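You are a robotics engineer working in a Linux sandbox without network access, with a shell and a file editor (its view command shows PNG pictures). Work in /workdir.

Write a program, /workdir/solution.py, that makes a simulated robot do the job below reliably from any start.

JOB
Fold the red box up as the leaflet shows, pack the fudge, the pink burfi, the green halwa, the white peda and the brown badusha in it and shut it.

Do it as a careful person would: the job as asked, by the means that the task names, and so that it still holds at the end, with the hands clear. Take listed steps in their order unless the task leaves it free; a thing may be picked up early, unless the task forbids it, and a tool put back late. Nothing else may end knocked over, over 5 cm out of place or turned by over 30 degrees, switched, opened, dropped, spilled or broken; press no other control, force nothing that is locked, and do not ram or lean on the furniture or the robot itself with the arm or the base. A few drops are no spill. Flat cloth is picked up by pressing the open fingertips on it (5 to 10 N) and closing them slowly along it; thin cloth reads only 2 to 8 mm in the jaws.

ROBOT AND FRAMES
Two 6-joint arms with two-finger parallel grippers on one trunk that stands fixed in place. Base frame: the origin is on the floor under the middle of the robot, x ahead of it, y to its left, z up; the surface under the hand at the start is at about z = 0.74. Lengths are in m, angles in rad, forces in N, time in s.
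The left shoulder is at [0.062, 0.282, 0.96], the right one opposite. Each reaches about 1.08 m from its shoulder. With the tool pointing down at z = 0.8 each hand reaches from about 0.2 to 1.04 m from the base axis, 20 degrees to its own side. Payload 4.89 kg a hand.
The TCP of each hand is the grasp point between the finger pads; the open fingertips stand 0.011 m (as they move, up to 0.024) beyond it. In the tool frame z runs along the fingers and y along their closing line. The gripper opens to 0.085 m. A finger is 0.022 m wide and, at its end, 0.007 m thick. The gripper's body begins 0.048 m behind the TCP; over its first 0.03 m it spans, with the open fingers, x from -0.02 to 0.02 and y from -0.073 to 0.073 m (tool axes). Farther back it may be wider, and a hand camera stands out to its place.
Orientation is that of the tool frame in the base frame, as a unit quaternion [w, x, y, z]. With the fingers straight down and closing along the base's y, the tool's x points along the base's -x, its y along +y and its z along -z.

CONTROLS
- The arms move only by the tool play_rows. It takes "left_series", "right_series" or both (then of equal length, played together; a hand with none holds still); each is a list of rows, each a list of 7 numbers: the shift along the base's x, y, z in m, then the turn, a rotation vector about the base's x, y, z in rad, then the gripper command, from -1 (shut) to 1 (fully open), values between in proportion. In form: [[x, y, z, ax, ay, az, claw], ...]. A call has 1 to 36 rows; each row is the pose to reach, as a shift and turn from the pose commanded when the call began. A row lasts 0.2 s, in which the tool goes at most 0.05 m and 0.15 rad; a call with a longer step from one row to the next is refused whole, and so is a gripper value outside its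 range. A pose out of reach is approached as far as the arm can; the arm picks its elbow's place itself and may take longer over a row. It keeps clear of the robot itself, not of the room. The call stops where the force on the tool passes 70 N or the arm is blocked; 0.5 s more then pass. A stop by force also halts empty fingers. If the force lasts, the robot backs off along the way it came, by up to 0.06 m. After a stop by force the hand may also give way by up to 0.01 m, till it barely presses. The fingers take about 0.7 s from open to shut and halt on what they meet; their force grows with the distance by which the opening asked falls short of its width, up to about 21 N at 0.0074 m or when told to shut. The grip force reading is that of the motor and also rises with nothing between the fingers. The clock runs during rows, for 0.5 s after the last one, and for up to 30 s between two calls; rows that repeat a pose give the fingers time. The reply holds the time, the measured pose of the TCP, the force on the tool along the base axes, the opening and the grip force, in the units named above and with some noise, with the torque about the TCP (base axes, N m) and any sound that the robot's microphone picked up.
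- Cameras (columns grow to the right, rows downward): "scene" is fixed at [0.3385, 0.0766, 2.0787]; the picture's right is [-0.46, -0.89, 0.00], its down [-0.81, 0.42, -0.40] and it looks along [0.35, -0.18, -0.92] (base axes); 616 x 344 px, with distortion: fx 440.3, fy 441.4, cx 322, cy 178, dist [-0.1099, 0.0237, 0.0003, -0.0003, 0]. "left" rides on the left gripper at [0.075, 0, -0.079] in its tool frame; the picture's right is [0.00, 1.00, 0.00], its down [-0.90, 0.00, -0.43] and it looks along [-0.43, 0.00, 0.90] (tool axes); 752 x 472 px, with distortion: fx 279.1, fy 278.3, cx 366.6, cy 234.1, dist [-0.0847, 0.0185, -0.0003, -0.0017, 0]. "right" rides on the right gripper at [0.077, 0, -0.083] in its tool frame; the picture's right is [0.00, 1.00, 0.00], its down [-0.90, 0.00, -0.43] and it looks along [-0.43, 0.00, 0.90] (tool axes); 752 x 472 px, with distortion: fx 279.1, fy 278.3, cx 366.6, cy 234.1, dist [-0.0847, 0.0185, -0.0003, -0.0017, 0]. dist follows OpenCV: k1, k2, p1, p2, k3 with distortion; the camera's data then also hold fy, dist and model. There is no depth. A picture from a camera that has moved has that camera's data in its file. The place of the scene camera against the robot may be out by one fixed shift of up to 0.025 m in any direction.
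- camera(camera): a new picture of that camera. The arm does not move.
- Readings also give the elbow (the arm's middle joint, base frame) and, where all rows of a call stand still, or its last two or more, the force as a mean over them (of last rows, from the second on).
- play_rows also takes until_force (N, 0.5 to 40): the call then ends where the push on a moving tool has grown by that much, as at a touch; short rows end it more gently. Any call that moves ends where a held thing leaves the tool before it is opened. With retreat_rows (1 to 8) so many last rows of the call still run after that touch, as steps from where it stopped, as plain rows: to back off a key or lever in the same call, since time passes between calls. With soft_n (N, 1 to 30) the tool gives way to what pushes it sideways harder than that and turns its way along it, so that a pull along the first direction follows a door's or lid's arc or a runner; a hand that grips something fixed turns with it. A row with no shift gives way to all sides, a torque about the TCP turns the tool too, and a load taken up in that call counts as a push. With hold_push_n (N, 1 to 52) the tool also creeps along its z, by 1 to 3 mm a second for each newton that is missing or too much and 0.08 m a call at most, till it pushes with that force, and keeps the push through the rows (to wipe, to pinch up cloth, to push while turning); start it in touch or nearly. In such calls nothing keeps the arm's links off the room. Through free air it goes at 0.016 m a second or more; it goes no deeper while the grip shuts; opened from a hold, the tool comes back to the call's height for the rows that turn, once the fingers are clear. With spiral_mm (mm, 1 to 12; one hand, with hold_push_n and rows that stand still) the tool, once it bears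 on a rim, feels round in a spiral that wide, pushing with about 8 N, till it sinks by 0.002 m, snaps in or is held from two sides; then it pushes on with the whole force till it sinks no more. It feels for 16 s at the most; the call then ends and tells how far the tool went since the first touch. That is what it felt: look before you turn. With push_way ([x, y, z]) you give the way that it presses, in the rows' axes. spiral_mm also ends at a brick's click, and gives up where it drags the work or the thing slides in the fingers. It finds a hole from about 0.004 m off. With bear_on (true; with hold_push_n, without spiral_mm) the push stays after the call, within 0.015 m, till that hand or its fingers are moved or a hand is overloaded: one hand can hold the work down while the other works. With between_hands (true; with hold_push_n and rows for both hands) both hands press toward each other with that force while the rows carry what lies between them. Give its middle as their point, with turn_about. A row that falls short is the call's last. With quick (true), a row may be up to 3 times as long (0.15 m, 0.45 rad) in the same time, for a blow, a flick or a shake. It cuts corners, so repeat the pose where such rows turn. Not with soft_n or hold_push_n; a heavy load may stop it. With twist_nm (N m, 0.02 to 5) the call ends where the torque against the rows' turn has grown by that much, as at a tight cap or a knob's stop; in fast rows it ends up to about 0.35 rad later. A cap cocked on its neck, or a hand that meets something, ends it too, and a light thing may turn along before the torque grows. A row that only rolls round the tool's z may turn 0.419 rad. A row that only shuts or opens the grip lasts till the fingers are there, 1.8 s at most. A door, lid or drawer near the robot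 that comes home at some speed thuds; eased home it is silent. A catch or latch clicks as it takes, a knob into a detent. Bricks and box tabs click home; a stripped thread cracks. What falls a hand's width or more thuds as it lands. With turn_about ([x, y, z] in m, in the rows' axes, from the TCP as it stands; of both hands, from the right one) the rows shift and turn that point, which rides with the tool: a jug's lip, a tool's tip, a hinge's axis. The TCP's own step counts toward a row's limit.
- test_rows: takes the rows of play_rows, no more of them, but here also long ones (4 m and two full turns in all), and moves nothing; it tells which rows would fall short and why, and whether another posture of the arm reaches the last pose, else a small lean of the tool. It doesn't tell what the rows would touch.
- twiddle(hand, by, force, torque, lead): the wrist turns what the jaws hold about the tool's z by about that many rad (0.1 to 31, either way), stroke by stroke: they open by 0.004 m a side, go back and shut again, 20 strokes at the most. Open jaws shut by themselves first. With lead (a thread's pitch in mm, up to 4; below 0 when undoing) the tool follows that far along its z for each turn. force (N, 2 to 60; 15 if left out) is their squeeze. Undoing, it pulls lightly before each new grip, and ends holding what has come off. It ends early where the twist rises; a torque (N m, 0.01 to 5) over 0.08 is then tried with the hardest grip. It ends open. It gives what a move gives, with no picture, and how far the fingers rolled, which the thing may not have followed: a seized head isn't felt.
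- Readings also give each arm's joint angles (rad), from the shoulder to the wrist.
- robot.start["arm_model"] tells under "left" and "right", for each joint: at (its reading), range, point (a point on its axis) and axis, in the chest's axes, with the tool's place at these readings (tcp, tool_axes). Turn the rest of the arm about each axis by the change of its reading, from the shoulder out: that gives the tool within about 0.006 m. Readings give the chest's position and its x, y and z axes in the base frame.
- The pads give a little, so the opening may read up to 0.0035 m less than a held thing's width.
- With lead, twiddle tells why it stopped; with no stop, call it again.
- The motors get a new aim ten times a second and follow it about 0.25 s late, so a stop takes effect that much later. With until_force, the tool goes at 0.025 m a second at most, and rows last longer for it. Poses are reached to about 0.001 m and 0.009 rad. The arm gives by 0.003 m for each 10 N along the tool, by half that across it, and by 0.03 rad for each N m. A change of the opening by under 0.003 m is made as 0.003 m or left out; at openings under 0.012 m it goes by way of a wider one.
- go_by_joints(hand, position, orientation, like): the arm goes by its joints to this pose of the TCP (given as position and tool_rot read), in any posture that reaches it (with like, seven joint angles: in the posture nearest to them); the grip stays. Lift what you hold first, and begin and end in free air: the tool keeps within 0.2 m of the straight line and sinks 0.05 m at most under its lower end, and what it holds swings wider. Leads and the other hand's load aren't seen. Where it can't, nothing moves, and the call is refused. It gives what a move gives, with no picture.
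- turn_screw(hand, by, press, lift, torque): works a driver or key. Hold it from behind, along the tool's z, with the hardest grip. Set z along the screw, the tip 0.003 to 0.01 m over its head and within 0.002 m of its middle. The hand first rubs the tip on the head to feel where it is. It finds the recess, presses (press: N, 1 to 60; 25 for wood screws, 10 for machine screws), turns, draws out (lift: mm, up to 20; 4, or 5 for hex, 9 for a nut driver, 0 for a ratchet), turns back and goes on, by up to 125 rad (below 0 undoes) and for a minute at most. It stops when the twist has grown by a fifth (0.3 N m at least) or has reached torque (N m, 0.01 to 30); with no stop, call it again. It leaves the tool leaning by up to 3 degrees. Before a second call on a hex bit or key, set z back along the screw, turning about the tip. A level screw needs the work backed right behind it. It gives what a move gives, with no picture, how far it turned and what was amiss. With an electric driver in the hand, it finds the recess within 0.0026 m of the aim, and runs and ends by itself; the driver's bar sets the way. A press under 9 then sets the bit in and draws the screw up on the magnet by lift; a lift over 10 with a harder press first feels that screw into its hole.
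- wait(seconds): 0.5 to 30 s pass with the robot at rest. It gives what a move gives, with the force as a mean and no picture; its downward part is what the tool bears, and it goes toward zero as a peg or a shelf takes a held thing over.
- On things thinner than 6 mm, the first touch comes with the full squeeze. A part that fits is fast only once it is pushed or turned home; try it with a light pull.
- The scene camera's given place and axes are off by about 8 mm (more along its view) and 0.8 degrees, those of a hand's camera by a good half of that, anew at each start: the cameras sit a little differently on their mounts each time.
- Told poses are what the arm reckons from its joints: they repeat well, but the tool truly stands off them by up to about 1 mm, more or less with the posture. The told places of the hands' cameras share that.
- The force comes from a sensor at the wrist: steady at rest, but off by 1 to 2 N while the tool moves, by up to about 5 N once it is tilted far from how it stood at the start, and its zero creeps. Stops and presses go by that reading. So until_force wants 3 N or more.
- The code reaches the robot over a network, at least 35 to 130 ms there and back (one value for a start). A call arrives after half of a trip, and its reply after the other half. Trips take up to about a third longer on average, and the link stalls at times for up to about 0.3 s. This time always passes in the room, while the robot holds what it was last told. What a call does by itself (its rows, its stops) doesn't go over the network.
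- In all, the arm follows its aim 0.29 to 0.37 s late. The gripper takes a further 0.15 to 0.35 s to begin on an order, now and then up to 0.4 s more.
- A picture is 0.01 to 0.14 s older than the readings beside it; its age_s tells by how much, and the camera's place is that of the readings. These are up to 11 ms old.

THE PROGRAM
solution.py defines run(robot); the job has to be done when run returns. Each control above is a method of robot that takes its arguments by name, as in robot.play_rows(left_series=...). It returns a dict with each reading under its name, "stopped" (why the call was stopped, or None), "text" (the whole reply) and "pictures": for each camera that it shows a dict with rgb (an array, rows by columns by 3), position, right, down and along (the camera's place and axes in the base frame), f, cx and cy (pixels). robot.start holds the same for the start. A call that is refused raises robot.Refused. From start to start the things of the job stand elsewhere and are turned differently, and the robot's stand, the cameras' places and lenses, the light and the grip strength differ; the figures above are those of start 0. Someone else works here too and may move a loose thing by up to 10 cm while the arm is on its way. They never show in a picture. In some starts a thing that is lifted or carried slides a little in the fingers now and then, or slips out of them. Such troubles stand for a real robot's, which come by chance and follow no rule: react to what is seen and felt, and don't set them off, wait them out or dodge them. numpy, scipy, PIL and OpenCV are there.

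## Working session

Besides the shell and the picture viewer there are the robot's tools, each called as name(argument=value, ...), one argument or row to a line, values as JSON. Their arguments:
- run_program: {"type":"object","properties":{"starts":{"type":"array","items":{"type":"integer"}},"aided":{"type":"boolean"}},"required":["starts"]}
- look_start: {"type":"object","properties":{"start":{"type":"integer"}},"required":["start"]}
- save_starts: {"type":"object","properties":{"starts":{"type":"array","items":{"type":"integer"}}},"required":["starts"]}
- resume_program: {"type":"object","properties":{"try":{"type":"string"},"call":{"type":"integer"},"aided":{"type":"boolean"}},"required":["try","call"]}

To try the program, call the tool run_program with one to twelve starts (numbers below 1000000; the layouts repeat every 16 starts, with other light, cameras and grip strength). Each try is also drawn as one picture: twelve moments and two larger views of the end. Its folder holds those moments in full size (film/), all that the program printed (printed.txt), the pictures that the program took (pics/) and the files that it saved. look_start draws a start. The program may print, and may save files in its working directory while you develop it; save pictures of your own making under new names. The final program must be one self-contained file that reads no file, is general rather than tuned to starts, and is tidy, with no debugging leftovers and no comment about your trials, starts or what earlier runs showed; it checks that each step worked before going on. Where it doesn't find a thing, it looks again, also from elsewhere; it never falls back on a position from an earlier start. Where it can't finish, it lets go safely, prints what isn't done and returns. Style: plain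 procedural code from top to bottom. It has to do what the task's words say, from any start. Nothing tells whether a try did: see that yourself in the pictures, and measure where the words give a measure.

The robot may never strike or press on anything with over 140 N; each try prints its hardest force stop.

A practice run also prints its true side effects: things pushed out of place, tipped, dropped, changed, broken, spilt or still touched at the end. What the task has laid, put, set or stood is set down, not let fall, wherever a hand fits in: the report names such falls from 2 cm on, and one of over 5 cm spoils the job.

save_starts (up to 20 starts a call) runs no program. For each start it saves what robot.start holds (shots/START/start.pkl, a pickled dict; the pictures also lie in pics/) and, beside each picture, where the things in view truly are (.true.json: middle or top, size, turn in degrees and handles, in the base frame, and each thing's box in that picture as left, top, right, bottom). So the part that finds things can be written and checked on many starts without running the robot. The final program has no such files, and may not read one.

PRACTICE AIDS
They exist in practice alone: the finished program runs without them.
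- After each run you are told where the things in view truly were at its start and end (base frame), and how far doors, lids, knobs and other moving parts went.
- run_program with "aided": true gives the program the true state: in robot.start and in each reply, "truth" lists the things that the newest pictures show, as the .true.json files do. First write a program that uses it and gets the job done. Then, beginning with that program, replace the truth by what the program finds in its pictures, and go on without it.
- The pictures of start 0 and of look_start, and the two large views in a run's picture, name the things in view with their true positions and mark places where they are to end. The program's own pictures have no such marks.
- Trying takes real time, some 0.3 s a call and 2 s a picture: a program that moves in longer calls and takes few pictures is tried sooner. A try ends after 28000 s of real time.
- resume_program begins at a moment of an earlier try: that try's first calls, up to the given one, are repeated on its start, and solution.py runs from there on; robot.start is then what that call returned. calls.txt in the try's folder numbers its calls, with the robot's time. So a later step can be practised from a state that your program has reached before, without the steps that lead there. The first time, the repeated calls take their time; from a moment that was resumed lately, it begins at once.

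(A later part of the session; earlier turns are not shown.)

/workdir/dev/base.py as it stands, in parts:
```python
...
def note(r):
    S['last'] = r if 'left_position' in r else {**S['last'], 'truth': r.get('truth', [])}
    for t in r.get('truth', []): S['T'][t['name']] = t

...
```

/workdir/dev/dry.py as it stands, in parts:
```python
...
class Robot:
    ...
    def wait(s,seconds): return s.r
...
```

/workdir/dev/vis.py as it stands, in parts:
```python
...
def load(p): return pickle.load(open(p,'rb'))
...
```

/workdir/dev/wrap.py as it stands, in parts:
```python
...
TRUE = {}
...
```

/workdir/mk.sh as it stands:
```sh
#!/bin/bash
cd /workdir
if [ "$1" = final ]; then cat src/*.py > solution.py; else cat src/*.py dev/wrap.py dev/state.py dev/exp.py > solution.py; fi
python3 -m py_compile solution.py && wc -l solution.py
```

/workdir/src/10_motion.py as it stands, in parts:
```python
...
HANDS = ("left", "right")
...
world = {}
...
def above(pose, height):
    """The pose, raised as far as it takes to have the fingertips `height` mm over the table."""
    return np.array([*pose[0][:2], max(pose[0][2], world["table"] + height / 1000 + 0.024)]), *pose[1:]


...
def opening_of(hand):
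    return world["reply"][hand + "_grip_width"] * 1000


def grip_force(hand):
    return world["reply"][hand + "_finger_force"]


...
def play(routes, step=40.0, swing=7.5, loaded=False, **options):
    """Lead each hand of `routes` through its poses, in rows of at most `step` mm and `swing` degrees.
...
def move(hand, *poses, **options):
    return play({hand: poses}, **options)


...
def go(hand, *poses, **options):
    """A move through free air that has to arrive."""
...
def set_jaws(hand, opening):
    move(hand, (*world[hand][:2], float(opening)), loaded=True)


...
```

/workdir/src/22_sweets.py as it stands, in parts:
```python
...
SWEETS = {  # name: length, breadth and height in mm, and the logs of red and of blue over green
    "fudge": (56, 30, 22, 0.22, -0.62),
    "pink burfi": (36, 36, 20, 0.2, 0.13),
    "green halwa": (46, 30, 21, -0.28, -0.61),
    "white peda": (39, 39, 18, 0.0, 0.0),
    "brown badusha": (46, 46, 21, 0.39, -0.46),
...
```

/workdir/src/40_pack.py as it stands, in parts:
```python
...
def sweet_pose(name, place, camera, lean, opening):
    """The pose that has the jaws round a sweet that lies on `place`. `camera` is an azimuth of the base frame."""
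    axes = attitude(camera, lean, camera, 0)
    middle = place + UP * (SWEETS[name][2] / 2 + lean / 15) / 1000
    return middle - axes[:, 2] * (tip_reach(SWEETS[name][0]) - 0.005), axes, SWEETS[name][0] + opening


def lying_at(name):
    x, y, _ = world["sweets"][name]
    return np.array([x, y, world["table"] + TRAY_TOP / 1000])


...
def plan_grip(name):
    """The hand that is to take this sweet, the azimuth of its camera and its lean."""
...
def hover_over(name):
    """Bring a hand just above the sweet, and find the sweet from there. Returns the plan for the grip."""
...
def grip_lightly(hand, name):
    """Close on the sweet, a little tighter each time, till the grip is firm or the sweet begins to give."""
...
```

```bash
cd /workdir && for s in 16 17 20; do echo == $s; awk '/^STEP 18/,/^STEP 23/' runs/046_start$s/log.txt | grep -E "grip_lightly|SWEET|STEP|!!" | cut -c1-130; done
```

```text
== 16
STEP 18 pack_sweet fudge call 323 cpu 29
  SWEET fudge err(-0.5 -1.5 y1) at(-176 60 15 t0) 
329 t555 set_jaws<grip_lightly l(-173.4 58.8 11.0) F(-1.1 -0.4 -0.7) w59.6 g0.1 
330 t556 set_jaws<grip_lightly l(-173.4 58.8 10.3) F(-1.0 -0.3 -0.4) w55.2 g0.9 
331 t557 set_jaws<grip_lightly l(-173.5 58.8 11.1) F(-1.0 -0.5 -0.9) w59.1 g0.1 
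332 t558 set_jaws<grip_lightly l(-173.5 58.8 10.4) F(-1.1 -0.3 -0.5) w54.7 g2.0 
  SWEET fudge err(1.5 -1.0 y0) at(1 -1 14 t0) 
STEP 19 pack_sweet pink burfi call 343 cpu 30
  SWEET burfi err(-1.5 0.0 y-1) at(-188 115 14 t0) 
349 t580 set_jaws<grip_lightly l(-187.4 113.4 9.3) F(-0.9 -0.1 -1.1) w38.9 g0.0 
350 t582 set_jaws<grip_lightly l(-187.4 113.4 9.2) F(-0.9 -0.3 -0.9) w36.3 g8.6 
  SWEET burfi err(-1.0 -0.5 y-1) at(54 0 13 t0) 
STEP 20 pack_sweet green halwa call 361 cpu 32
  SWEET halwa err(1.0 -1.5 y2) at(-188 172 14 t0) 
367 t605 set_jaws<grip_lightly l(-186.5 173.2 10.7) F(-0.9 -0.3 -0.9) w48.8 g0.0 
368 t607 set_jaws<grip_lightly l(-186.5 173.2 10.2) F(-0.5 -0.3 -0.8) w46.0 g3.5 
  SWEET halwa err(-1.0 -2.0 y-8) at(-47 -0 13 t0) 
STEP 21 pack_sweet white peda call 379 cpu 33
  SWEET  peda err(-1.5 0.0 y0) at(-204 227 13 t0) 
385 t630 set_jaws<grip_lightly l(-203.2 225.5 9.4) F(-0.2 0.0 0.2) w41.6 g0.1 
386 t631 set_jaws<grip_lightly l(-203.2 225.5 9.1) F(-0.3 -0.2 0.0) w38.9 g3.1 
  SWEET  peda err(-1.7 -1.5 y0) at(2 -41 12 t0) 
STEP 22 pack_sweet brown badusha call 397 cpu 34
  SWEET dusha err(3.0 -2.0 y0) at(-205 282 14 t0) 
403 t655 set_jaws<grip_lightly l(-202.0 287.3 13.1) F(-0.9 -0.3 0.5) w49.7 g0.0 
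404 t656 set_jaws<grip_lightly l(-201.9 287.7 12.5) F(-0.7 -0.3 0.8) w45.5 g1.9 
405 t658 set_jaws<grip_lightly l(-202.0 287.3 13.2) F(-1.0 -0.4 0.7) w49.2 g0.0 
406 t659 set_jaws<grip_lightly l(-201.9 287.7 12.6) F(-0.9 -0.5 0.8) w45.5 g12.0 
  SWEET dusha err(6.0 -0.5 y0) at(2 38 13 t0) 
STEP 23 shut_lid call 417 cpu 36
== 17
STEP 18 pack_sweet fudge call 394 cpu 36
  SWEET fudge err(3.0 -1.0 y1) at(-181 216 15 t0) 
401 t677 set_jaws<grip_lightly r(-180.6 222.9 14.3) F(0.0 -0.4 0.3) w59.2 g0.0 
402 t678 set_jaws<grip_lightly r(-180.8 223.3 13.9) F(-0.1 -0.5 0.5) w55.2 g1.4 
403 t679 set_jaws<grip_lightly r(-180.6 222.9 14.3) F(0.0 0.0 0.1) w58.8 g0.1 
404 t681 set_jaws<grip_lightly r(-180.8 223.3 13.9) F(0.3 -0.2 0.3) w54.8 g1.8 
  SWEET fudge err(8.0 -4.0 y-10) at(1 -5 14 t0) 
STEP 19 pack_sweet pink burfi call 415 cpu 37
  SWEET burfi err(-8.0 1.0 y0) at(-171 162 14 t0) 
422 t708 set_jaws<grip_lightly l(-169.3 155.9 12.1) F(0.8 -0.9 -2.0) w39.1 g0.0 
423 t709 set_jaws<grip_lightly l(-169.3 156.1 11.9) F(0.6 -0.7 -2.2) w36.0 g3.2 
  SWEET burfi err(-1.0 -1.0 y0) at(59 1 13 t0) 
STEP 20 pack_sweet green halwa call 434 cpu 39
  SWEET halwa err(-0.5 -1.0 y5) at(-174 108 14 t0) 
440 t734 set_jaws<grip_lightly l(-173.5 108.4 11.5) F(1.1 -1.4 -1.0) w48.8 g0.1 
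441 t735 set_jaws<grip_lightly l(-173.5 108.5 11.4) F(1.2 -1.5 -1.1) w47.5 g11.5 
  SWEET halwa err(-2.0 -5.5 y-6) at(-49 1 13 t0) 
STEP 21 pack_sweet white peda call 452 cpu 40
  SWEET  peda err(-0.5 -1.5 y0) at(-166 51 13 t0) 
458 t759 set_jaws<grip_lightly l(-164.3 51.5 9.0) F(0.5 0.0 -1.1) w42.0 g0.1 
459 t760 set_jaws<grip_lightly l(-164.3 51.4 8.7) F(0.7 0.1 -1.4) w38.9 g1.4 
460 t762 set_jaws<grip_lightly l(-164.3 51.4 9.0) F(0.6 0.1 -1.2) w42.4 g0.1 
461 t764 set_jaws<grip_lightly l(-164.3 51.5 8.7) F(0.6 -0.2 -1.2) w38.9 g6.5 
  SWEET  peda err(-1.4 -1.0 y0) at(2 -43 12 t0) 
STEP 22 pack_sweet brown badusha call 472 cpu 41
  SWEET dusha err(-0.5 -1.0 y0) at(-168 -5 14 t0) 
478 t786 set_jaws<grip_lightly l(-167.0 -4.0 11.7) F(1.0 -0.4 -1.1) w49.2 g0.1 
479 t787 set_jaws<grip_lightly l(-166.9 -3.9 11.1) F(1.0 -0.4 -1.1) w45.6 g0.8 
480 t788 set_jaws<grip_lightly l(-167.0 -4.1 11.9) F(0.9 -0.4 -1.1) w49.6 g0.1 
481 t791 set_jaws<grip_lightly l(-166.8 -3.9 11.2) F(1.0 -0.6 -0.9) w45.6 g2.4 
  !! TROUBLE the brown badusha slipped out of the fingers
  SWEET dusha err(0.0 -2.0 y0) at(-168 0 14 t0) 
494 t810 set_jaws<grip_lightly l(-166.0 1.6 10.3) F(0.2 -0.3 -1.4) w48.8 g0.1 
495 t812 set_jaws<grip_lightly l(-166.0 1.7 9.8) F(0.3 -0.5 -1.2) w46.0 g2.6 
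  SWEET dusha err(0.0 -1.0 y0) at(1 42 13 t0) 
STEP 23 shut_lid call 506 cpu 45
== 20
STEP 18 pack_sweet fudge call 350 cpu 32
  SWEET fudge err(0.5 1.0 y-1) at(-284 98 15 t0) 
356 t594 set_jaws<grip_lightly l(-284.7 97.9 10.1) F(0.2 -0.2 1.2) w58.8 g0.0 
357 t596 set_jaws<grip_lightly l(-284.7 97.9 9.5) F(0.3 -0.5 1.2) w55.2 g0.6 
358 t597 set_jaws<grip_lightly l(-284.7 97.9 10.3) F(0.6 -0.4 1.2) w59.1 g0.1 
359 t598 set_jaws<grip_lightly l(-284.7 97.9 9.8) F(0.2 -0.2 2.1) w54.9 g1.2 
  SWEET fudge err(2.0 0.0 y-4) at(2 -2 14 t0) 
STEP 19 pack_sweet pink burfi call 370 cpu 33
  SWEET burfi err(-1.0 2.5 y7) at(-254 147 14 t0) 
376 t622 set_jaws<grip_lightly l(-255.8 144.9 8.7) F(0.5 -0.6 1.2) w38.7 g0.0 
377 t624 set_jaws<grip_lightly l(-255.9 145.0 8.5) F(0.6 -0.6 1.4) w36.0 g3.0 
  SWEET burfi err(0.0 1.0 y1) at(54 -1 13 t0) 
STEP 20 pack_sweet green halwa call 388 cpu 34
  SWEET halwa err(0.5 0.0 y1) at(-216 188 14 t0) 
394 t648 set_jaws<grip_lightly l(-216.5 188.6 10.0) F(0.1 -0.2 0.9) w48.9 g0.0 
395 t649 set_jaws<grip_lightly l(-216.5 188.6 9.4) F(0.1 0.1 1.0) w45.9 g3.6 
  SWEET halwa err(0.5 -2.5 y-14) at(-48 1 13 t0) 
STEP 21 pack_sweet white peda call 406 cpu 36
  SWEET  peda err(-1.0 0.0 y0) at(-187 235 13 t0) 
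  SWEET  peda err(0.0 -0.5 y0) at(-187 235 13 t0) 
415 t674 set_jaws<grip_lightly l(-187.2 236.4 9.1) F(0.4 -0.4 1.2) w41.7 g0.0 
416 t675 set_jaws<grip_lightly l(-187.2 236.4 8.8) F(0.2 -0.2 1.5) w38.4 g1.9 
417 t677 set_jaws<grip_lightly l(-187.2 236.4 9.2) F(0.4 -0.2 1.3) w42.3 g0.0 
418 t678 set_jaws<grip_lightly l(-187.1 236.4 8.8) F(0.6 -0.2 1.3) w38.4 g2.2 
419 t680 set_jaws<grip_lightly l(-187.2 236.4 9.2) F(0.3 -0.3 1.2) w42.3 g0.1 
420 t681 set_jaws<grip_lightly l(-187.2 236.4 8.9) F(0.1 -0.5 1.0) w38.4 g5.4 
  SWEET  peda err(-1.3 0.0 y0) at(1 -43 12 t0) 
STEP 22 pack_sweet brown badusha call 431 cpu 38
  SWEET dusha err(0.5 0.5 y0) at(-147 277 14 t0) 
437 t705 set_jaws<grip_lightly l(-146.5 279.5 12.2) F(0.4 0.6 1.6) w49.2 g0.2 
438 t706 set_jaws<grip_lightly l(-146.3 279.8 11.5) F(0.4 0.3 1.4) w45.6 g0.7 
439 t708 set_jaws<grip_lightly l(-146.4 279.5 12.1) F(0.2 0.6 1.4) w49.2 g0.0 
440 t709 set_jaws<grip_lightly l(-146.3 279.8 11.5) F(-0.0 0.8 1.4) w45.6 g2.3 
  SWEET dusha err(2.5 0.0 y0) at(2 42 13 t0) 
STEP 23 shut_lid call 451 cpu 39
```

```bash
cd /workdir; sed -n 355,364p runs/046_start19/calls.txt | cut -c1-400; ls runs/046_start19 | head -20 | tr '\n' ' '; grep -h -E "set_jaws<(pinch_front|roll_front)" runs/046_start*/log.txt | grep -E "g[12][0-9]" | cut -c1-110 | awk 'NR%3==1'
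```

```text
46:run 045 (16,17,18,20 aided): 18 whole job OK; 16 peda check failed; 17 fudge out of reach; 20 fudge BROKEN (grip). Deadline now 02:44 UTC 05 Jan
47:FUDGE is the only soft sweet: 0.5mm/N, dents (=broken) when asked ~52.3; keep reading >=54.3. others rigid. peda false positive on table next to box.
355 610.8 s camera
356 610.9 s camera
357 612.1 s play_rows
358 615.0 s play_rows
359 616.3 s play_rows
360 618.4 s play_rows
361 619.7 s play_rows
362 621.0 s play_rows
363 622.4 s play_rows
364 623.7 s play_rows
c003.pkl c004.pkl c005.pkl c007.pkl c008.pkl c009.pkl c014.pkl c015.pkl c016.pkl c019.pkl c020.pkl c021.pkl c023.pkl c024.pkl c025.pkl c030.pkl c031.pkl c032.pkl c035.pkl c036.pkl 191 t310 set_jaws<roll_front l(-73.7 0.3 31.1) F(6.7 0.6 9.3) w14.5 g25.2 box=(1 1 1 y0 t0) WT=32 IW=133 LBE=8
364 t602 set_jaws<pinch_front l(-78.2 0.6 13.8) F(0.9 -0.4 -2.4) w9.2 g29.9 box=(-1 0 2 y0 t0) IW=100 
```

```bash
cd /workdir
cat > dev/resume.py <<'E'
import sys,glob,pickle,re
# resume.py -> fresh run; resume.py RUN STEP [CALL] -> dev/state.py with the world as saved before that step (or at CALL); prints the call
if len(sys.argv)<2: open('/workdir/dev/state.py','w').write('\nSTATE = None; OFFSET = 0\n'); sys.exit()
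d=glob.glob('/workdir/runs/'+sys.argv[1])[0]
n=int(sys.argv[3]) if len(sys.argv)>3 else int(re.search(r'^STEP %s .*call (\d+)'%sys.argv[2],open(d+'/log.txt').read(),re.M).group(1))
w=pickle.load(open(d+'/w%03d.pkl'%n,'rb')); w['step']=int(sys.argv[2])
open('/workdir/dev/state.py','w').write('\nSTATE = %r; OFFSET = %d\n' % (pickle.dumps(w),n))
print(d.split('/')[-1],'call',n)
E
cat > dev/exp.py <<'E'

LAST = 99
def trial(name, asks):
    hand, camera, lean = plan_grip(name)
    grip = sweet_pose(name, lying_at(name), camera, lean, 12)
    go(hand, above(grip, 58))
    move(hand, grip, step=5, until_force=4)
    L = SWEETS[name][0]
    for a in asks:
        set_jaws(hand, L + a + 4.4); w0 = opening_of(hand); t0 = world['reply']['clock']
        set_jaws(hand, L + a); line = '%s from %.1f ask %.1f: w%.2f g%.2f dt%.1f %s' % (name[-5:], w0, L + a, opening_of(hand), grip_force(hand), world['reply']['clock'] - t0, (world['reply']['stopped'] or '')[:50])
        for _ in range(2):
            world['reply'] = world['robot'].wait(seconds=0.7); line += ' | w%.2f g%.2f' % (opening_of(hand), grip_force(hand))
        note('note', line)
    note('note', {k: v for k, v in TRUE[name].items() if k not in ('box',)})
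    set_jaws(hand, L + 12); move(hand, above(world[hand], 75))
def patch():
    trial('fudge', [0.2, -0.2, -0.6, -0.6, -1.0, -1.0, -1.0, -1.4, -1.4, -1.4, -1.8, -1.8, -2.2, -2.6])
    hover_over('pink burfi')
    trial('pink burfi', [0.2, -0.2, -0.6, -0.6, -1.0, -1.0, -1.4, -1.4, -1.4, -1.8, -2.2, -3])
    raise Done
E
python3 dev/resume.py 046_start19 18 356 && ./mk.sh
```

```text
046_start19 call 356
1525 solution.py
```

resume_program(
  try="046_start19",
  call=356,
  aided=true,
)

```text
start 19: the program ran to its end; ended at 768 s after 115 calls; force stops 0; side effects: wr fudge broken; picture: runs/047_start19/film.png
truly, at the start (base frame, m): red box middle [0.792, -0.128, 0.741], turned -160.0 degrees; fudge middle [0.74, 0.254, 0.755], turned -111.0 degrees; red box inside top [0.793, -0.13, 0.743], turned -160.0 degrees; pink burfi middle [0.794, 0.237, 0.754], turned -118.0 degrees; green halwa middle [0.843, 0.208, 0.754], turned -112.0 degrees; white peda middle [0.896, 0.191, 0.753], turned -114.0 degrees; brown badusha middle [0.945, 0.163, 0.754], turned -114.0 degrees; red box right side middle [0.696, -0.163, 0.741], turned to -0.0 degrees (shut 90.0, open 0.0); red box right front ear middle [0.659, -0.062, 0.741], turned to -0.0 degrees (shut 90.0, open 0.0); red box right back ear middle [0.733, -0.263, 0.741], turned to 0.0 degrees (shut 90.0, open 0.0); red box front wall middle [0.755, -0.027, 0.741], turned to -0.0 degrees (shut 90.0, open 0.0); red box wall top middle [0.745, 0.0, 0.741], turned to -0.0 degrees (shut 90.0, open 0.0); red box back wall middle [0.829, -0.229, 0.741], turned to -0.0 degrees (shut 90.0, open 0.0); red box inner wall middle [0.735, 0.027, 0.741], turned to 0.0 degrees (shut 90.0, open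 0.0); red box right lid wing middle [0.779, -0.359, 0.741], turned to 0.0 degrees (shut 90.0, open 0.0); steel sweet tray middle [0.845, 0.211, 0.745], turned -114.0 degrees
truly, at the end (base frame, m): red box middle [0.753, -0.051, 0.741], turned -180.0 degrees; fudge middle [0.74, 0.254, 0.755], turned -112.0 degrees; red box inside top [0.753, -0.052, 0.743], turned -180.0 degrees; pink burfi middle [0.794, 0.236, 0.754], turned -119.0 degrees; green halwa middle [0.843, 0.208, 0.754], turned -112.0 degrees; white peda middle [0.896, 0.191, 0.753], turned -114.0 degrees; brown badusha middle [0.945, 0.163, 0.754], turned -114.0 degrees; steel sweet tray middle [0.845, 0.211, 0.745], turned -114.0 degrees; red box lid flap middle [0.755, -0.302, 0.88], turned to 43.2 degrees (shut 90.0, open 0.0); red box right lid wing middle [0.683, -0.228, 0.832], turned to 89.9 degrees (shut 90.0, open 0.0); red box wall top middle [0.753, 0.028, 0.793], turned to 88.6 degrees (shut 90.0, open 0.0); red box left front ear middle [0.8, 0.028, 0.767], turned to 89.6 degrees (shut 90.0, open 0.0); red box front wall middle [0.753, 0.031, 0.767], turned to 89.4 degrees (shut 90.0, open 0.0); red box lid middle [0.755, -0.237, 0.814], turned to 3.5 degrees (shut 90.0, open 0.0); red box inner wall middle [0.753, 0.024, 0.767], turned to 90.6 degrees (shut 90.0, open 0.0); red box left lid wing middle [0.827, -0.227, 0.832], turned to 90.4 degrees (shut 90.0, open 0.0)
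truly, parts that move: red box right side turns from 90 (shut) to 0 (open) degrees: -0 at the start, -0 to 147.8 on the way, 89.7 at the end; red box right front ear turns from 90 (shut) to 0 (open) degrees: -0 at the start, -28.2 to 154.2 on the way, 89.6 at the end; red box right back ear turns from 90 (shut) to 0 (open) degrees: 0 at the start, -28.2 to 172 on the way, 91.6 at the end; red box front wall turns from 90 (shut) to 0 (open) degrees: -0 at the start, -0.1 to 90.7 on the way, 89.4 at the end; red box wall top turns from 90 (shut) to 0 (open) degrees: -0 at the start, -0.1 to 90 on the way, 88.6 at the end; red box back wall turns from 90 (shut) to 0 (open) degrees: -0 at the start, -0.5 to 0.2 on the way, 0 at the end; red box inner wall turns from 90 (shut) to 0 (open) degrees: 0 at the start, 0 to 138.9 on the way, 90.6 at the end; red box right lid wing turns from 90 (shut) to 0 (open) degrees: 0 at the start, 0 to 172 on the way, 89.9 at the end
```

```bash
cd /workdir && grep ^note runs/047_start19/log.txt | cut -c1-300
```

```text
note fudge from 60.8 ask 56.2: w56.40 g0.80 dt1.3  | w56.40 g0.60 | w56.40 g0.50
note fudge from 60.0 ask 55.8: w56.40 g0.70 dt1.3  | w56.40 g0.50 | w56.40 g0.60
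note fudge from 60.4 ask 55.4: w55.60 g0.70 dt1.3  | w55.60 g1.30 | w55.60 g0.90
note fudge from 59.6 ask 55.4: w56.00 g1.20 dt1.1  | w56.00 g0.90 | w56.00 g1.20
note fudge from 60.0 ask 55.0: w55.60 g1.10 dt1.3  | w55.60 g1.40 | w55.60 g1.80
note fudge from 59.2 ask 55.0: w54.40 g3.50 dt1.5  | w54.40 g3.50 | w54.40 g2.80
note fudge from 60.0 ask 55.0: w55.60 g1.20 dt1.2  | w55.60 g1.30 | w55.60 g0.40
note fudge from 59.2 ask 54.6: w55.20 g1.90 dt1.1  | w55.20 g1.40 | w55.20 g2.00
note fudge from 58.8 ask 54.6: w54.40 g0.10 dt2.0 stopped in row 1 (left hand): the held thing left  | w54.40 g0.00 | w54.40 g0.10
note fudge from 59.2 ask 54.6: w54.40 g0.10 dt1.4  | w54.40 g0.00 | w54.40 g0.10
note fudge from 58.4 ask 54.2: w54.40 g0.10 dt1.5  | w54.40 g0.00 | w54.40 g0.00
note fudge from 58.4 ask 54.2: w54.40 g0.10 dt1.6  | w54.40 g0.10 | w54.40 g0.00
note fudge from 58.4 ask 53.8: w54.40 g0.00 dt1.4  | w54.40 g0.00 | w54.40 g0.10
note fudge from 58.4 ask 53.4: w53.20 g0.00 dt1.1  | w53.20 g0.10 | w53.20 g0.00
note {'name': 'fudge', 'centre': [0.74, 0.254, 0.755], 'size': [0.056, 0.03, 0.022], 'yaw': -112.0, 'tilt': 0, 'foot_top_z': [0.744, 0.766]}
note burfi from 40.4 ask 36.2: w36.40 g0.00 dt1.1  | w36.40 g0.20 | w36.40 g0.10
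note burfi from 40.4 ask 35.8: w36.00 g1.60 dt1.3  | w36.00 g1.60 | w36.00 g2.00
note burfi from 40.0 ask 35.4: w36.00 g0.20 dt1.3  | w36.00 g0.70 | w36.00 g1.00
note burfi from 40.0 ask 35.4: w36.00 g0.10 dt1.3  | w36.00 g0.40 | w36.00 g0.40
note burfi from 40.0 ask 35.0: w36.00 g2.10 dt1.1  | w36.00 g2.90 | w36.00 g1.90
note burfi from 39.6 ask 35.0: w36.00 g3.10 dt1.2  | w36.00 g3.20 | w36.00 g3.20
note burfi from 38.8 ask 34.6: w36.00 g3.50 dt1.3  | w36.00 g3.20 | w36.00 g3.50
note burfi from 38.8 ask 34.6: w36.00 g3.00 dt1.6  | w36.00 g3.50 | w36.00 g3.50
note burfi from 38.8 ask 34.6: w36.00 g3.20 dt1.6  | w36.00 g3.00 | w36.00 g3.50
note burfi from 38.8 ask 34.2: w36.00 g6.30 dt2.2  | w36.00 g6.40 | w36.00 g7.10
note burfi from 38.4 ask 33.8: w36.00 g6.50 dt1.4  | w36.00 g6.80 | w36.00 g6.00
note burfi from 38.4 ask 33.0: w36.00 g9.60 dt1.5  | w36.00 g9.90 | w36.00 g10.40
note {'name': 'pink burfi', 'centre': [0.794, 0.236, 0.754], 'size': [0.036, 0.036, 0.02], 'yaw': -119.0, 'tilt': 0, 'foot_top_z': [0.744, 0.764]}
```

```bash
cd /workdir && python3 - <<'E'
import glob,re
for d in sorted(glob.glob('runs/04[56]_*')):
    T={int(l.split()[0]):float(l.split()[1]) for l in open(d+'/calls.txt') if l.split() and l.split()[0].isdigit()}
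    name=None;out=''
    for l in open(d+'/log.txt'):
        if l.startswith('STEP') and 'pack' in l: out+='\n   '+l.split(' call')[0][-6:]+': '
        m=re.match(r'(\d+) t\d+ set_jaws<grip_lightly.* w([\d.]+) g([\d.]+)',l)
        if m:
            n=int(m.group(1)); out+='[%s %s %.1fs] '%(m.group(2),m.group(3),T[n]-T[n-1])
    print(d,out[:1500])
E
head -3 runs/047_start19/calls.txt
```

```text
runs/045_start16 
    fudge: [55.7 0.5 1.3s] [60.5 0.2 1.2s] [54.5 2.6 1.3s] [60.5 0.1 1.2s] [54.1 3.7 1.1s] 
    burfi: [36.1 3.1 1.3s] 
    halwa: [46.5 4.5 1.2s] 
   e peda: [38.9 1.8 1.3s] [43.7 0.0 1.1s] [38.9 6.4 2.0s] [38.0 0.0 1.3s] [42.8 0.1 1.0s] [36.8 0.0 1.3s] [42.8 0.0 1.2s] [34.7 0.0 1.3s] [42.8 0.0 1.3s] [34.0 0.0 1.2s] [42.8 0.1 1.3s] [32.9 0.2 1.2s] [37.5 0.0 1.2s] [42.8 0.1 1.1s] [36.8 0.0 1.2s] [42.8 0.1 1.3s] [35.7 0.0 1.1s] [42.8 0.0 1.2s] [34.7 0.0 1.1s] [42.8 0.0 1.3s] [32.9 0.0 1.2s] 
runs/045_start17 
    fudge: 
runs/045_start18 
    fudge: [55.6 0.7 1.3s] [60.5 0.0 1.3s] [53.9 3.9 1.6s] 
    burfi: [36.0 3.6 1.1s] 
    halwa: [46.5 4.4 1.4s] 
   e peda: [38.5 1.7 1.3s] [43.0 0.1 1.3s] [38.5 2.8 1.3s] [43.0 0.1 1.4s] [38.5 4.2 2.2s] 
   adusha: [45.5 2.1 1.4s] [50.4 0.1 1.3s] [45.5 2.7 1.3s] [50.4 0.0 1.4s] [45.5 6.3 1.3s] 
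runs/045_start20 
    fudge: [55.5 0.1 1.5s] [60.3 0.0 1.1s] [54.3 2.1 1.4s] [60.0 0.0 1.3s] [54.0 2.4 1.3s] [60.0 0.1 1.1s] [54.3 1.2 2.0s] [60.0 0.0 1.4s] [51.9 0.0 1.3s] [60.0 0.1 1.1s] [50.7 0.2 2.0s] [59.7 0.1 1.1s] [49.5 0.0 1.3s] [55.2 0.0 1.3s] [60.0 0.0 1.4s] [54.0 0.1 1.4s] [60.0 0.0 1.5s] [51.9 0.1 1.3s] [60.0 0.2 1.3s] [51.3 0.1 1.4s] [60.0 0.1 1.3s] [50.1 0.0 1.3s] [55.2 0.0 1.3s] [60.3 0.0 1.1s] [53.1 0.0 1.4s] [60.3 0.1 1.3s] [52.5 0.1 1.1s] [60.3 0.0 1.3s] [51.3 0.1 1.3s] [60.3 0.0 1.4s] [50.4 0.0 1.3s] [54.9 0.1 1.3s] [60.0 0.2 1.4s] [54.0 0.0 1.3s] [60.0 0.0 1.5s] [52.8 0.1 1.3s] [60.0 0.1 1.1s] [50.7 0.1 1.1s] [60.0 0.0 1.1s] [50.1 0.1 1.4s] 
runs/046_start16 
    fudge: [59.6 0.1 1.2s] [55.2 0.9 1.3s] [59.1 0.1 1.2s] [54.7 2.0 1.3s] 
    burfi: [38.9 0.0 1.3s] [36.3 8.6 1.4s] 
    halwa: [48.8 0.0 1.2s] [46.0 3.5 1.5s] 
   e peda: [41.6 0.1 1.2s] [38.9 3.1 1.3s] 
   adusha: [49.7 0.0 1.3s] [45.5 1.9 1.3s] [49.2 0.0 1.4s] [45.5 12.0 1.1s] 
runs/046_start17 
    fudge: [59.2 0.0 1.7s] [55.2 1.4 1.3s] [58.8 0.1 1.1s] [54.8 1.8 1.3s] 
    burfi: [39.1 0.0 1.3s] [36.0 3.2 1.1s] 
    halwa: [48.8 0.1 1.3s] [47.5 11.5 1.5s] 
   e peda: [42.0 0.1 1.3s] [38.9 1.4 1.3s] [42.4 0.1 1.5s] [38.9 6.5 2.1s] 
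   adusha: [49.2 0.1 1.3s] [45.6 0.8 1.3s] [49.6 0.1 1.5s] [45.6 2.4 2.2s] [48.8 0.1 1.1s] [46.0 2.6 1.4s] 
runs/046_start19 
    fudge: [58.8 0.1 1.3s] [54.4 0.0 2.1s] [59.6 0.0 1.3s] [54.4 0.0 1.3s] [59.6 0.0 1.4s] [53.6 0.0 1.3s] [58.8 0.0 1.4s] [54.8 0.1 1.1s] [58.8 0.0 1.4s] [54.0 0.0 1.1s] [58.8 0.0 1.4s] [54.8 0.0 1.3s] [58.8 0.0 1.4s] [54.0 0.0 1.3s] [59.2 0.1 1.4s] [54.4 0.0 1.1s] [59.2 0.1 1.4s] [54.4 0.1 1.3s] [59.2 0.0 1.4s] [53.2 0.1 1.3s] 
runs/046_start20 
    fudge: [58.8 0.0 1.3s] [55.2 0.6 1.4s] [59.1 0.1 1.1s] [54.9 1.2 1.1s] 
    burfi: [38.7 0.0 1.3s] [36.0 3.0 2.1s] 
    halwa: [48.9 0.0 1.3s] [45.9 3.6 1.6s] 
   e peda: [41.7 0.0 1.3s] [38.4 1.9 1.1s] [42.3 0.0 1.6s] [38.4 2.2 1.1s] [42.3 0.1 1.6s] [38.4 5.4 1.3s] 
   adusha: [49.2 0.2 1.4s] [45.6 0.7 1.1s] [49.2 0.0 1.5s] [45.6 2.3 1.4s] 
1 1.0 s play_rows
2 4.3 s play_rows
3 4.4 s camera
```

```bash
cd /workdir && cat > dev/exp.py <<'E'

LAST = 99
def patch():
    name = 'pink burfi'
    hand, camera, lean = hover_over(name)
    grip = sweet_pose(name, lying_at(name), camera, lean, 12)
    go(hand, above(grip, 58))
    move(hand, grip, step=5, until_force=4)
    def both(o): play({h: [(*world[h][:2], o)] for h in HANDS}, loaded=True)
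    for d in (3.05, 3.6, 4.4, 5.2, 6.05, 9, 14):
        line = ''; free = ''
        for _ in range(14):
            both(34.8 + d); t0 = world['reply']['clock']
            both(34.8); line += '%.1f/%.1f ' % (grip_force(hand), world['reply']['clock'] - t0); free += '%.1f ' % opening_of('right')
        note('note', d, line); note('note   free', free)
    raise Done
E
python3 dev/resume.py 046_start19 18 356 && ./mk.sh
```

```text
046_start19 call 356
1520 solution.py
```

resume_program(
  try="046_start19",
  call=356,
  aided=true,
)

```text
start 19: the program ran to its end; ended at 894 s after 201 calls; force stops 0; side effects: wr burfi is still touched; picture: runs/048_start19/film.png
truly, at the start (base frame, m): red box middle [0.792, -0.128, 0.741], turned -160.0 degrees; fudge middle [0.74, 0.254, 0.755], turned -111.0 degrees; red box inside top [0.793, -0.13, 0.743], turned -160.0 degrees; pink burfi middle [0.794, 0.237, 0.754], turned -118.0 degrees; green halwa middle [0.843, 0.208, 0.754], turned -112.0 degrees; white peda middle [0.896, 0.191, 0.753], turned -114.0 degrees; brown badusha middle [0.945, 0.163, 0.754], turned -114.0 degrees; red box right side middle [0.696, -0.163, 0.741], turned to -0.0 degrees (shut 90.0, open 0.0); red box right front ear middle [0.659, -0.062, 0.741], turned to -0.0 degrees (shut 90.0, open 0.0); red box right back ear middle [0.733, -0.263, 0.741], turned to 0.0 degrees (shut 90.0, open 0.0); red box front wall middle [0.755, -0.027, 0.741], turned to -0.0 degrees (shut 90.0, open 0.0); red box wall top middle [0.745, 0.0, 0.741], turned to -0.0 degrees (shut 90.0, open 0.0); red box back wall middle [0.829, -0.229, 0.741], turned to -0.0 degrees (shut 90.0, open 0.0); red box inner wall middle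 [0.735, 0.027, 0.741], turned to 0.0 degrees (shut 90.0, open 0.0); red box right lid wing middle [0.779, -0.359, 0.741], turned to 0.0 degrees (shut 90.0, open 0.0); steel sweet tray middle [0.845, 0.211, 0.745], turned -114.0 degrees
truly, at the end (base frame, m): red box middle [0.753, -0.051, 0.741], turned -180.0 degrees; fudge middle [0.74, 0.254, 0.755], turned -111.0 degrees; red box inside top [0.753, -0.052, 0.743], turned -180.0 degrees; pink burfi middle [0.793, 0.236, 0.754], turned -118.0 degrees; green halwa middle [0.843, 0.208, 0.754], turned -112.0 degrees; white peda middle [0.896, 0.191, 0.753], turned -114.0 degrees; brown badusha middle [0.945, 0.163, 0.754], turned -114.0 degrees; steel sweet tray middle [0.845, 0.211, 0.745], turned -114.0 degrees; red box lid flap middle [0.755, -0.302, 0.88], turned to 43.2 degrees (shut 90.0, open 0.0); red box left front ear middle [0.8, 0.028, 0.767], turned to 89.6 degrees (shut 90.0, open 0.0); red box front wall middle [0.753, 0.031, 0.767], turned to 89.4 degrees (shut 90.0, open 0.0); red box right lid wing middle [0.683, -0.228, 0.832], turned to 89.9 degrees (shut 90.0, open 0.0); red box wall top middle [0.753, 0.028, 0.793], turned to 88.6 degrees (shut 90.0, open 0.0); red box inner wall middle [0.753, 0.024, 0.767], turned to 90.6 degrees (shut 90.0, open 0.0); red box lid middle [0.755, -0.237, 0.814], turned to 3.5 degrees (shut 90.0, open 0.0); red box left lid wing middle [0.827, -0.227, 0.832], turned to 90.4 degrees (shut 90.0, open 0.0)
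truly, parts that move: red box right side turns from 90 (shut) to 0 (open) degrees: -0 at the start, -0 to -0 on the way, -0 at the end; red box right front ear turns from 90 (shut) to 0 (open) degrees: -0 at the start, -0 to -0 on the way, -0 at the end; red box right back ear turns from 90 (shut) to 0 (open) degrees: 0 at the start, 0 to 0 on the way, 0 at the end; red box front wall turns from 90 (shut) to 0 (open) degrees: -0 at the start, -0 to 89.4 on the way, 89.4 at the end; red box wall top turns from 90 (shut) to 0 (open) degrees: -0 at the start, -0 to 88.6 on the way, 88.6 at the end; red box back wall turns from 90 (shut) to 0 (open) degrees: -0 at the start, -0 to -0 on the way, -0 at the end; red box inner wall turns from 90 (shut) to 0 (open) degrees: 0 at the start, 0 to 90.6 on the way, 90.6 at the end; red box right lid wing turns from 90 (shut) to 0 (open) degrees: 0 at the start, 0 to 89.9 on the way, 89.9 at the end
```

```bash
cd /workdir && grep ^note runs/048_start19/log.txt | cut -c1-300
```

```text
note 3.05 2.6/1.5 2.3/1.6 3.1/1.5 3.3/1.6 3.2/1.6 3.2/1.6 2.9/1.6 3.3/1.5 3.6/1.6 3.0/1.6 3.0/1.6 3.7/1.5 2.9/1.6 3.2/1.5 
note   free 34.8 34.8 34.8 34.8 34.8 34.8 34.8 34.8 34.8 34.8 34.8 34.8 34.8 34.8 
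note 3.6 3.2/1.4 3.0/1.4 3.6/1.8 3.2/1.3 3.0/1.4 3.1/1.4 3.3/1.4 3.2/1.2 3.4/1.7 2.6/1.4 3.2/1.8 3.4/1.1 3.0/1.3 3.4/1.2 
note   free 34.8 34.8 34.8 34.8 34.8 34.8 34.8 34.8 34.8 34.8 34.8 34.8 34.8 34.8 
note 4.4 3.0/1.4 2.9/1.1 3.1/1.4 3.3/1.4 3.1/1.4 3.7/1.2 2.5/1.3 3.0/1.3 3.6/1.3 3.0/1.5 3.4/1.3 3.0/1.3 2.9/1.3 3.2/1.5 
note   free 34.8 34.8 34.8 34.8 34.8 34.8 34.8 34.8 34.8 34.8 34.8 34.8 34.8 34.8 
note 5.2 3.7/1.4 3.8/1.4 3.4/1.6 2.6/1.3 3.7/1.3 3.2/1.5 3.4/1.3 2.7/1.3 3.8/1.4 4.0/1.8 3.2/1.4 3.5/1.3 3.1/1.3 3.3/1.3 
note   free 34.8 34.8 34.8 34.8 34.8 34.8 34.8 34.8 34.8 34.8 34.8 34.8 34.8 34.8 
note 6.05 2.9/1.5 3.5/1.4 3.7/1.4 3.4/1.3 2.4/1.3 3.7/1.5 2.8/1.3 3.7/1.4 3.4/1.4 3.6/1.4 2.8/1.3 3.3/1.3 3.2/1.3 3.1/1.3 
note   free 34.8 34.8 34.8 34.8 34.8 34.8 34.8 34.8 34.8 34.8 34.8 34.8 34.8 34.8 
note 9 3.0/1.4 3.6/1.4 3.5/1.6 3.1/1.3 3.4/1.3 2.8/1.5 3.3/1.1 3.5/1.2 3.6/1.4 3.1/1.4 3.0/1.3 3.5/1.3 3.8/1.3 2.8/1.3 
note   free 34.8 34.8 34.8 34.8 34.8 34.8 34.8 34.8 34.8 34.8 34.8 34.8 34.8 34.8 
note 14 3.4/1.3 3.5/1.4 3.2/1.4 3.3/1.3 3.4/1.3 3.7/1.3 3.6/1.3 3.3/1.6 2.8/1.6 2.8/1.9 3.0/1.4 3.4/1.3 3.2/1.3 3.2/1.3 
note   free 34.8 34.8 34.8 34.8 34.8 34.8 34.8 34.8 34.8 34.8 34.8 34.8 34.8 34.8 
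```

```bash
cd /workdir && cat > dev/exp.py <<'E'

LAST = 99
def patch():
    name = 'pink burfi'
    hand, camera, lean = hover_over(name)
    grip = sweet_pose(name, lying_at(name), camera, lean, 12)
    go(hand, above(grip, 58))
    move(hand, grip, step=5, until_force=4)
    for hands, a, d in ((HANDS, 34.6, 4.4), (HANDS, 34.2, 4.4), (HANDS, 35.4, 4.4), (HANDS, 35.8, 4.4), (['left'], 34.8, 4.4), (['left'], 34.6, 4.4), (['left'], 34.2, 4.4), (['left'], 35.4, 4.4), (['left'], 35.8, 4.4), (['left'], 34.6, 3.05), (['left'], 34.6, 9)):
        def both(o): play({h: [(*world[h][:2], o + 20 * (h == 'right'))] for h in hands}, loaded=True)
        line = ''; free = ''
        for _ in range(12):
            both(a + d); t0 = world['reply']['clock']; w = opening_of('left')
            both(a); line += '%.1f/%.1f ' % (grip_force(hand), world['reply']['clock'] - t0); free += '%.1f,%.1f ' % (w, opening_of('right'))
        note('note', len(hands), a, d, line); note('note   free', free)
    raise Done
E
python3 dev/resume.py 046_start19 18 356 && ./mk.sh
```

```text
046_start19 call 356
1520 solution.py
```

resume_program(
  try="046_start19",
  call=356,
  aided=true,
)

```text
start 19: the program ran to its end; ended at 999 s after 269 calls; force stops 0; side effects: wr burfi is still touched; picture: runs/049_start19/film.png
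truly, at the start (base frame, m): red box middle [0.792, -0.128, 0.741], turned -160.0 degrees; fudge middle [0.74, 0.254, 0.755], turned -111.0 degrees; red box inside top [0.793, -0.13, 0.743], turned -160.0 degrees; pink burfi middle [0.794, 0.237, 0.754], turned -118.0 degrees; green halwa middle [0.843, 0.208, 0.754], turned -112.0 degrees; white peda middle [0.896, 0.191, 0.753], turned -114.0 degrees; brown badusha middle [0.945, 0.163, 0.754], turned -114.0 degrees; red box right side middle [0.696, -0.163, 0.741], turned to -0.0 degrees (shut 90.0, open 0.0); red box right front ear middle [0.659, -0.062, 0.741], turned to -0.0 degrees (shut 90.0, open 0.0); red box right back ear middle [0.733, -0.263, 0.741], turned to 0.0 degrees (shut 90.0, open 0.0); red box front wall middle [0.755, -0.027, 0.741], turned to -0.0 degrees (shut 90.0, open 0.0); red box wall top middle [0.745, 0.0, 0.741], turned to -0.0 degrees (shut 90.0, open 0.0); red box back wall middle [0.829, -0.229, 0.741], turned to -0.0 degrees (shut 90.0, open 0.0); red box inner wall middle [0.735, 0.027, 0.741], turned to 0.0 degrees (shut 90.0, open 0.0); red box right lid wing middle [0.779, -0.359, 0.741], turned to 0.0 degrees (shut 90.0, open 0.0); steel sweet tray middle [0.845, 0.211, 0.745], turned -114.0 degrees
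truly, at the end (base frame, m): red box middle [0.753, -0.051, 0.741], turned -180.0 degrees; fudge middle [0.74, 0.254, 0.755], turned -111.0 degrees; red box inside top [0.753, -0.052, 0.743], turned -180.0 degrees; pink burfi middle [0.794, 0.237, 0.754], turned -119.0 degrees; green halwa middle [0.843, 0.208, 0.754], turned -112.0 degrees; white peda middle [0.896, 0.191, 0.753], turned -114.0 degrees; brown badusha middle [0.945, 0.163, 0.754], turned -114.0 degrees; steel sweet tray middle [0.845, 0.211, 0.745], turned -114.0 degrees; red box lid flap middle [0.755, -0.302, 0.88], turned to 43.2 degrees (shut 90.0, open 0.0); red box left front ear middle [0.8, 0.028, 0.767], turned to 89.6 degrees (shut 90.0, open 0.0); red box front wall middle [0.753, 0.031, 0.767], turned to 89.4 degrees (shut 90.0, open 0.0); red box right lid wing middle [0.683, -0.228, 0.832], turned to 89.9 degrees (shut 90.0, open 0.0); red box wall top middle [0.753, 0.028, 0.793], turned to 88.6 degrees (shut 90.0, open 0.0); red box inner wall middle [0.753, 0.024, 0.767], turned to 90.6 degrees (shut 90.0, open 0.0); red box lid middle [0.755, -0.237, 0.814], turned to 3.5 degrees (shut 90.0, open 0.0); red box left lid wing middle [0.827, -0.227, 0.832], turned to 90.4 degrees (shut 90.0, open 0.0)
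truly, parts that move: red box right side turns from 90 (shut) to 0 (open) degrees: -0 at the start, -0 to -0 on the way, -0 at the end; red box right front ear turns from 90 (shut) to 0 (open) degrees: -0 at the start, -0 to -0 on the way, -0 at the end; red box right back ear turns from 90 (shut) to 0 (open) degrees: 0 at the start, 0 to 0 on the way, 0 at the end; red box front wall turns from 90 (shut) to 0 (open) degrees: -0 at the start, -0 to 89.4 on the way, 89.4 at the end; red box wall top turns from 90 (shut) to 0 (open) degrees: -0 at the start, -0 to 88.6 on the way, 88.6 at the end; red box back wall turns from 90 (shut) to 0 (open) degrees: -0 at the start, -0 to -0 on the way, -0 at the end; red box inner wall turns from 90 (shut) to 0 (open) degrees: 0 at the start, 0 to 90.6 on the way, 90.6 at the end; red box right lid wing turns from 90 (shut) to 0 (open) degrees: 0 at the start, 0 to 89.9 on the way, 89.9 at the end
```

```bash
cd /workdir && grep ^note runs/049_start19/log.txt | cut -c1-300
```

```text
note 2 34.6 4.4 3.9/2.2 2.5/1.8 3.1/1.4 3.3/1.8 3.2/1.7 3.2/1.3 2.9/1.3 3.3/1.4 3.6/1.7 3.0/1.2 3.0/1.3 3.7/1.1 
note   free 38.8,54.8 38.8,54.8 38.8,54.8 38.8,54.8 38.8,54.8 38.8,54.8 38.8,54.8 38.8,54.8 38.8,54.8 38.8,54.8 38.8,54.8 38.8,54.8 
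note 2 34.2 4.4 6.4/2.2 6.7/2.1 6.7/2.0 6.5/2.2 7.0/2.2 6.6/2.0 6.8/1.9 7.1/1.9 7.0/2.4 6.6/2.0 6.4/2.0 6.4/2.0 
note   free 38.8,54.0 38.4,54.0 38.4,54.0 38.4,54.0 38.4,54.0 38.4,54.0 38.4,54.0 38.4,54.0 38.4,54.0 38.4,54.0 38.4,54.0 38.4,54.0 
note 2 35.4 4.4 0.2/1.3 0.1/1.3 0.5/1.3 0.0/1.1 0.1/1.1 0.1/1.3 0.1/1.3 0.0/1.3 0.0/1.1 0.0/1.3 0.0/1.3 0.1/1.3 
note   free 39.6,56.0 40.0,56.0 40.0,56.0 40.0,56.0 40.0,56.0 40.0,56.0 40.0,56.0 40.0,56.0 40.0,56.0 40.0,56.0 40.0,56.0 40.0,56.0 
note 2 35.8 4.4 0.0/1.7 0.1/1.7 0.1/1.1 0.0/1.3 0.0/1.7 0.0/1.3 0.1/1.7 0.1/1.3 0.1/1.7 0.0/1.3 0.1/1.3 0.2/1.3 
note   free 40.0,56.0 40.0,56.0 40.0,56.0 40.0,56.0 40.0,56.0 40.0,56.0 40.0,56.0 40.0,56.0 40.0,56.0 40.0,56.0 40.0,56.0 40.0,56.0 
note 1 34.8 4.4 33.1/2.1 2.6/1.6 3.0/1.1 2.8/1.3 3.0/1.4 3.3/1.4 2.9/1.4 3.2/1.3 3.2/1.3 3.0/1.1 2.9/1.3 3.1/1.4 
note   free 38.8,56.0 38.8,56.0 39.6,56.0 39.6,56.0 39.6,56.0 39.6,56.0 39.6,56.0 39.6,56.0 39.6,56.0 39.6,56.0 39.6,56.0 39.6,56.0 
note 1 34.6 4.4 3.4/1.4 3.1/1.4 3.3/1.3 3.5/1.4 3.3/1.4 3.0/1.4 3.7/1.3 3.2/1.1 3.3/1.1 3.1/1.3 3.3/1.4 3.3/1.2 
note   free 38.8,56.0 38.8,56.0 38.8,56.0 38.8,56.0 38.8,56.0 38.8,56.0 38.8,56.0 38.8,56.0 38.8,56.0 38.8,56.0 38.8,56.0 38.8,56.0 
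note 1 34.2 4.4 6.6/2.0 6.9/2.2 6.4/2.0 6.9/2.2 7.4/2.0 7.0/2.2 5.8/2.0 6.9/2.1 6.8/1.8 7.0/1.9 7.1/1.9 6.5/2.0 
note   free 38.8,56.0 38.4,56.0 38.4,56.0 38.4,56.0 38.4,56.0 38.4,56.0 38.4,56.0 38.4,56.0 38.4,56.0 38.4,56.0 38.4,56.0 38.4,56.0 
note 1 35.4 4.4 1.0/1.8 0.4/1.4 0.6/1.2 0.0/1.2 0.0/1.1 0.0/1.1 0.1/1.1 0.2/1.4 0.0/1.4 0.1/1.4 0.0/1.4 0.0/1.3 
note   free 39.6,56.0 40.0,56.0 40.0,56.0 40.0,56.0 40.0,56.0 40.0,56.0 40.0,56.0 40.0,56.0 40.0,56.0 40.0,56.0 40.0,56.0 40.0,56.0 
note 1 35.8 4.4 0.0/1.3 0.0/1.2 0.1/1.4 0.2/1.2 0.0/1.3 0.0/1.1 0.1/1.3 0.1/1.5 0.0/1.1 0.0/1.4 0.0/1.2 0.1/1.1 
note   free 40.0,56.0 40.0,56.0 40.0,56.0 40.0,56.0 40.0,56.0 40.0,56.0 40.0,56.0 40.0,56.0 40.0,56.0 40.0,56.0 40.0,56.0 40.0,56.0 
note 1 34.6 3.05 0.2/0.9 0.1/0.9 0.0/0.9 0.1/0.9 0.0/1.0 0.0/1.0 0.1/1.0 0.1/0.9 0.0/0.9 0.0/0.9 0.0/1.0 0.0/1.0 
note   free 36.0,56.0 36.0,56.0 36.0,56.0 36.0,56.0 36.0,56.0 36.0,56.0 36.0,56.0 36.0,56.0 36.0,56.0 36.0,56.0 36.0,56.0 36.0,56.0 
note 1 34.6 9 4.4/2.3 3.1/1.4 3.2/1.2 3.4/1.4 2.7/1.4 3.4/1.3 3.4/1.1 3.8/1.1 3.4/1.3 3.6/1.4 3.1/1.4 3.3/1.4 
note   free 44.0,56.0 43.6,56.0 43.6,56.0 43.6,56.0 43.6,56.0 43.6,56.0 43.6,56.0 43.6,56.0 43.6,56.0 43.6,56.0 43.6,56.0 43.6,56.0 
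```

```bash
cd /workdir && grep -B5 -A6 "g33.1" runs/049_start19/log.txt | cut -c1-200; sed -n 1,12p runs/049_start19/log.txt | cut -c1-200
```

```text
456 t765 both<patch l(-286.7 38.7 9.4) F(1.6 0.2 0.5) w40.0 g0.1 r(300.5 -40.2 244.7) F(0.5 0.2 -0.3) w60.0 g0.0 
457 t766 both<patch l(-286.7 38.7 9.1) F(1.5 -0.0 0.4) w36.0 g0.2 r(300.5 -40.2 244.0) F(0.6 0.3 0.0) w56.0 g0.0 
note 2 35.8 4.4 0.0/1.7 0.1/1.7 0.1/1.1 0.0/1.3 0.0/1.7 0.0/1.3 0.1/1.7 0.1/1.3 0.1/1.7 0.0/1.3 0.1/1.3 0.2/1.3 
note   free 40.0,56.0 40.0,56.0 40.0,56.0 40.0,56.0 40.0,56.0 40.0,56.0 40.0,56.0 40.0,56.0 40.0,56.0 40.0,56.0 40.0,56.0 40.0,56.0 
458 t768 both<patch l(-286.7 38.7 9.3) F(1.4 -0.1 0.6) w38.8 g0.1 
459 t770 both<patch l(-286.7 38.6 9.2) F(1.4 0.2 0.7) w36.0 g33.1 
460 t771 both<patch l(-286.6 38.6 9.4) F(1.5 -0.0 0.5) w38.8 g0.1 
461 t773 both<patch l(-286.6 38.6 9.2) F(1.4 -0.0 0.6) w36.0 g2.6 
462 t774 both<patch l(-286.7 38.7 9.5) F(1.4 -0.0 0.2) w39.6 g0.1 
463 t776 both<patch l(-286.8 38.7 9.2) F(1.3 0.2 0.3) w36.0 g3.0 
464 t777 both<patch l(-286.6 38.6 9.5) F(1.1 -0.3 0.5) w39.6 g0.0 
465 t778 both<patch l(-286.8 38.6 9.4) F(1.4 -0.3 0.6) w36.0 g2.8 
357 t612 hover_over<patch l(-288.4 41.4 61.7) F(0.4 -0.2 0.8) w48.0 g0.1 box=(1 -1 1 y-0 t0) FLAP=43 RW=90 WT=89 LFE=90 FW=89 LID=4 IW=91 LW=90 
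  SWEET burfi err(-1.5 0.0 y-1) at(-287 40 14 t0) 
360 t614 patch l(-287.1 39.2 62.0) F(0.6 -0.1 0.2) w48.0 g0.0 
361 t617 patch l(-287.3 38.9 11.0) F(0.9 -0.2 0.8) w48.0 g0.1 
362 t619 both<patch l(-287.3 38.9 9.5) F(0.8 -0.1 0.9) w38.8 g0.1 r(300.4 -40.1 244.8) F(0.7 0.3 -0.1) w58.8 g0.1 
363 t621 both<patch l(-287.2 38.9 9.3) F(0.8 -0.2 0.6) w36.0 g3.9 r(300.4 -40.1 244.0) F(0.4 0.7 0.3) w54.8 g0.0 
364 t622 both<patch l(-287.2 38.9 9.6) F(0.8 -0.3 0.8) w38.8 g0.1 r(300.4 -40.1 244.8) F(0.7 0.3 0.2) w58.8 g0.0 
365 t624 both<patch l(-287.2 38.9 9.4) F(1.0 -0.3 0.6) w36.0 g2.5 r(300.4 -40.1 244.0) F(0.4 0.3 0.0) w54.8 g0.1 
366 t626 both<patch l(-287.2 38.9 9.6) F(1.0 -0.3 0.7) w38.8 g0.0 r(300.4 -40.1 244.7) F(0.5 0.3 0.0) w58.8 g0.1 
367 t627 both<patch l(-287.2 38.9 9.4) F(1.1 -0.3 0.6) w36.0 g3.1 r(300.4 -40.1 244.0) F(0.5 0.4 0.7) w54.8 g0.1 
368 t628 both<patch l(-287.2 38.9 9.6) F(0.8 -0.4 0.8) w38.8 g0.2 r(300.4 -40.1 244.7) F(0.6 0.2 0.1) w58.8 g0.1 
369 t630 both<patch l(-287.1 38.9 9.4) F(0.9 -0.3 0.8) w36.0 g3.3 r(300.4 -40.1 244.0) F(0.4 0.2 0.0) w54.8 g0.1 
```

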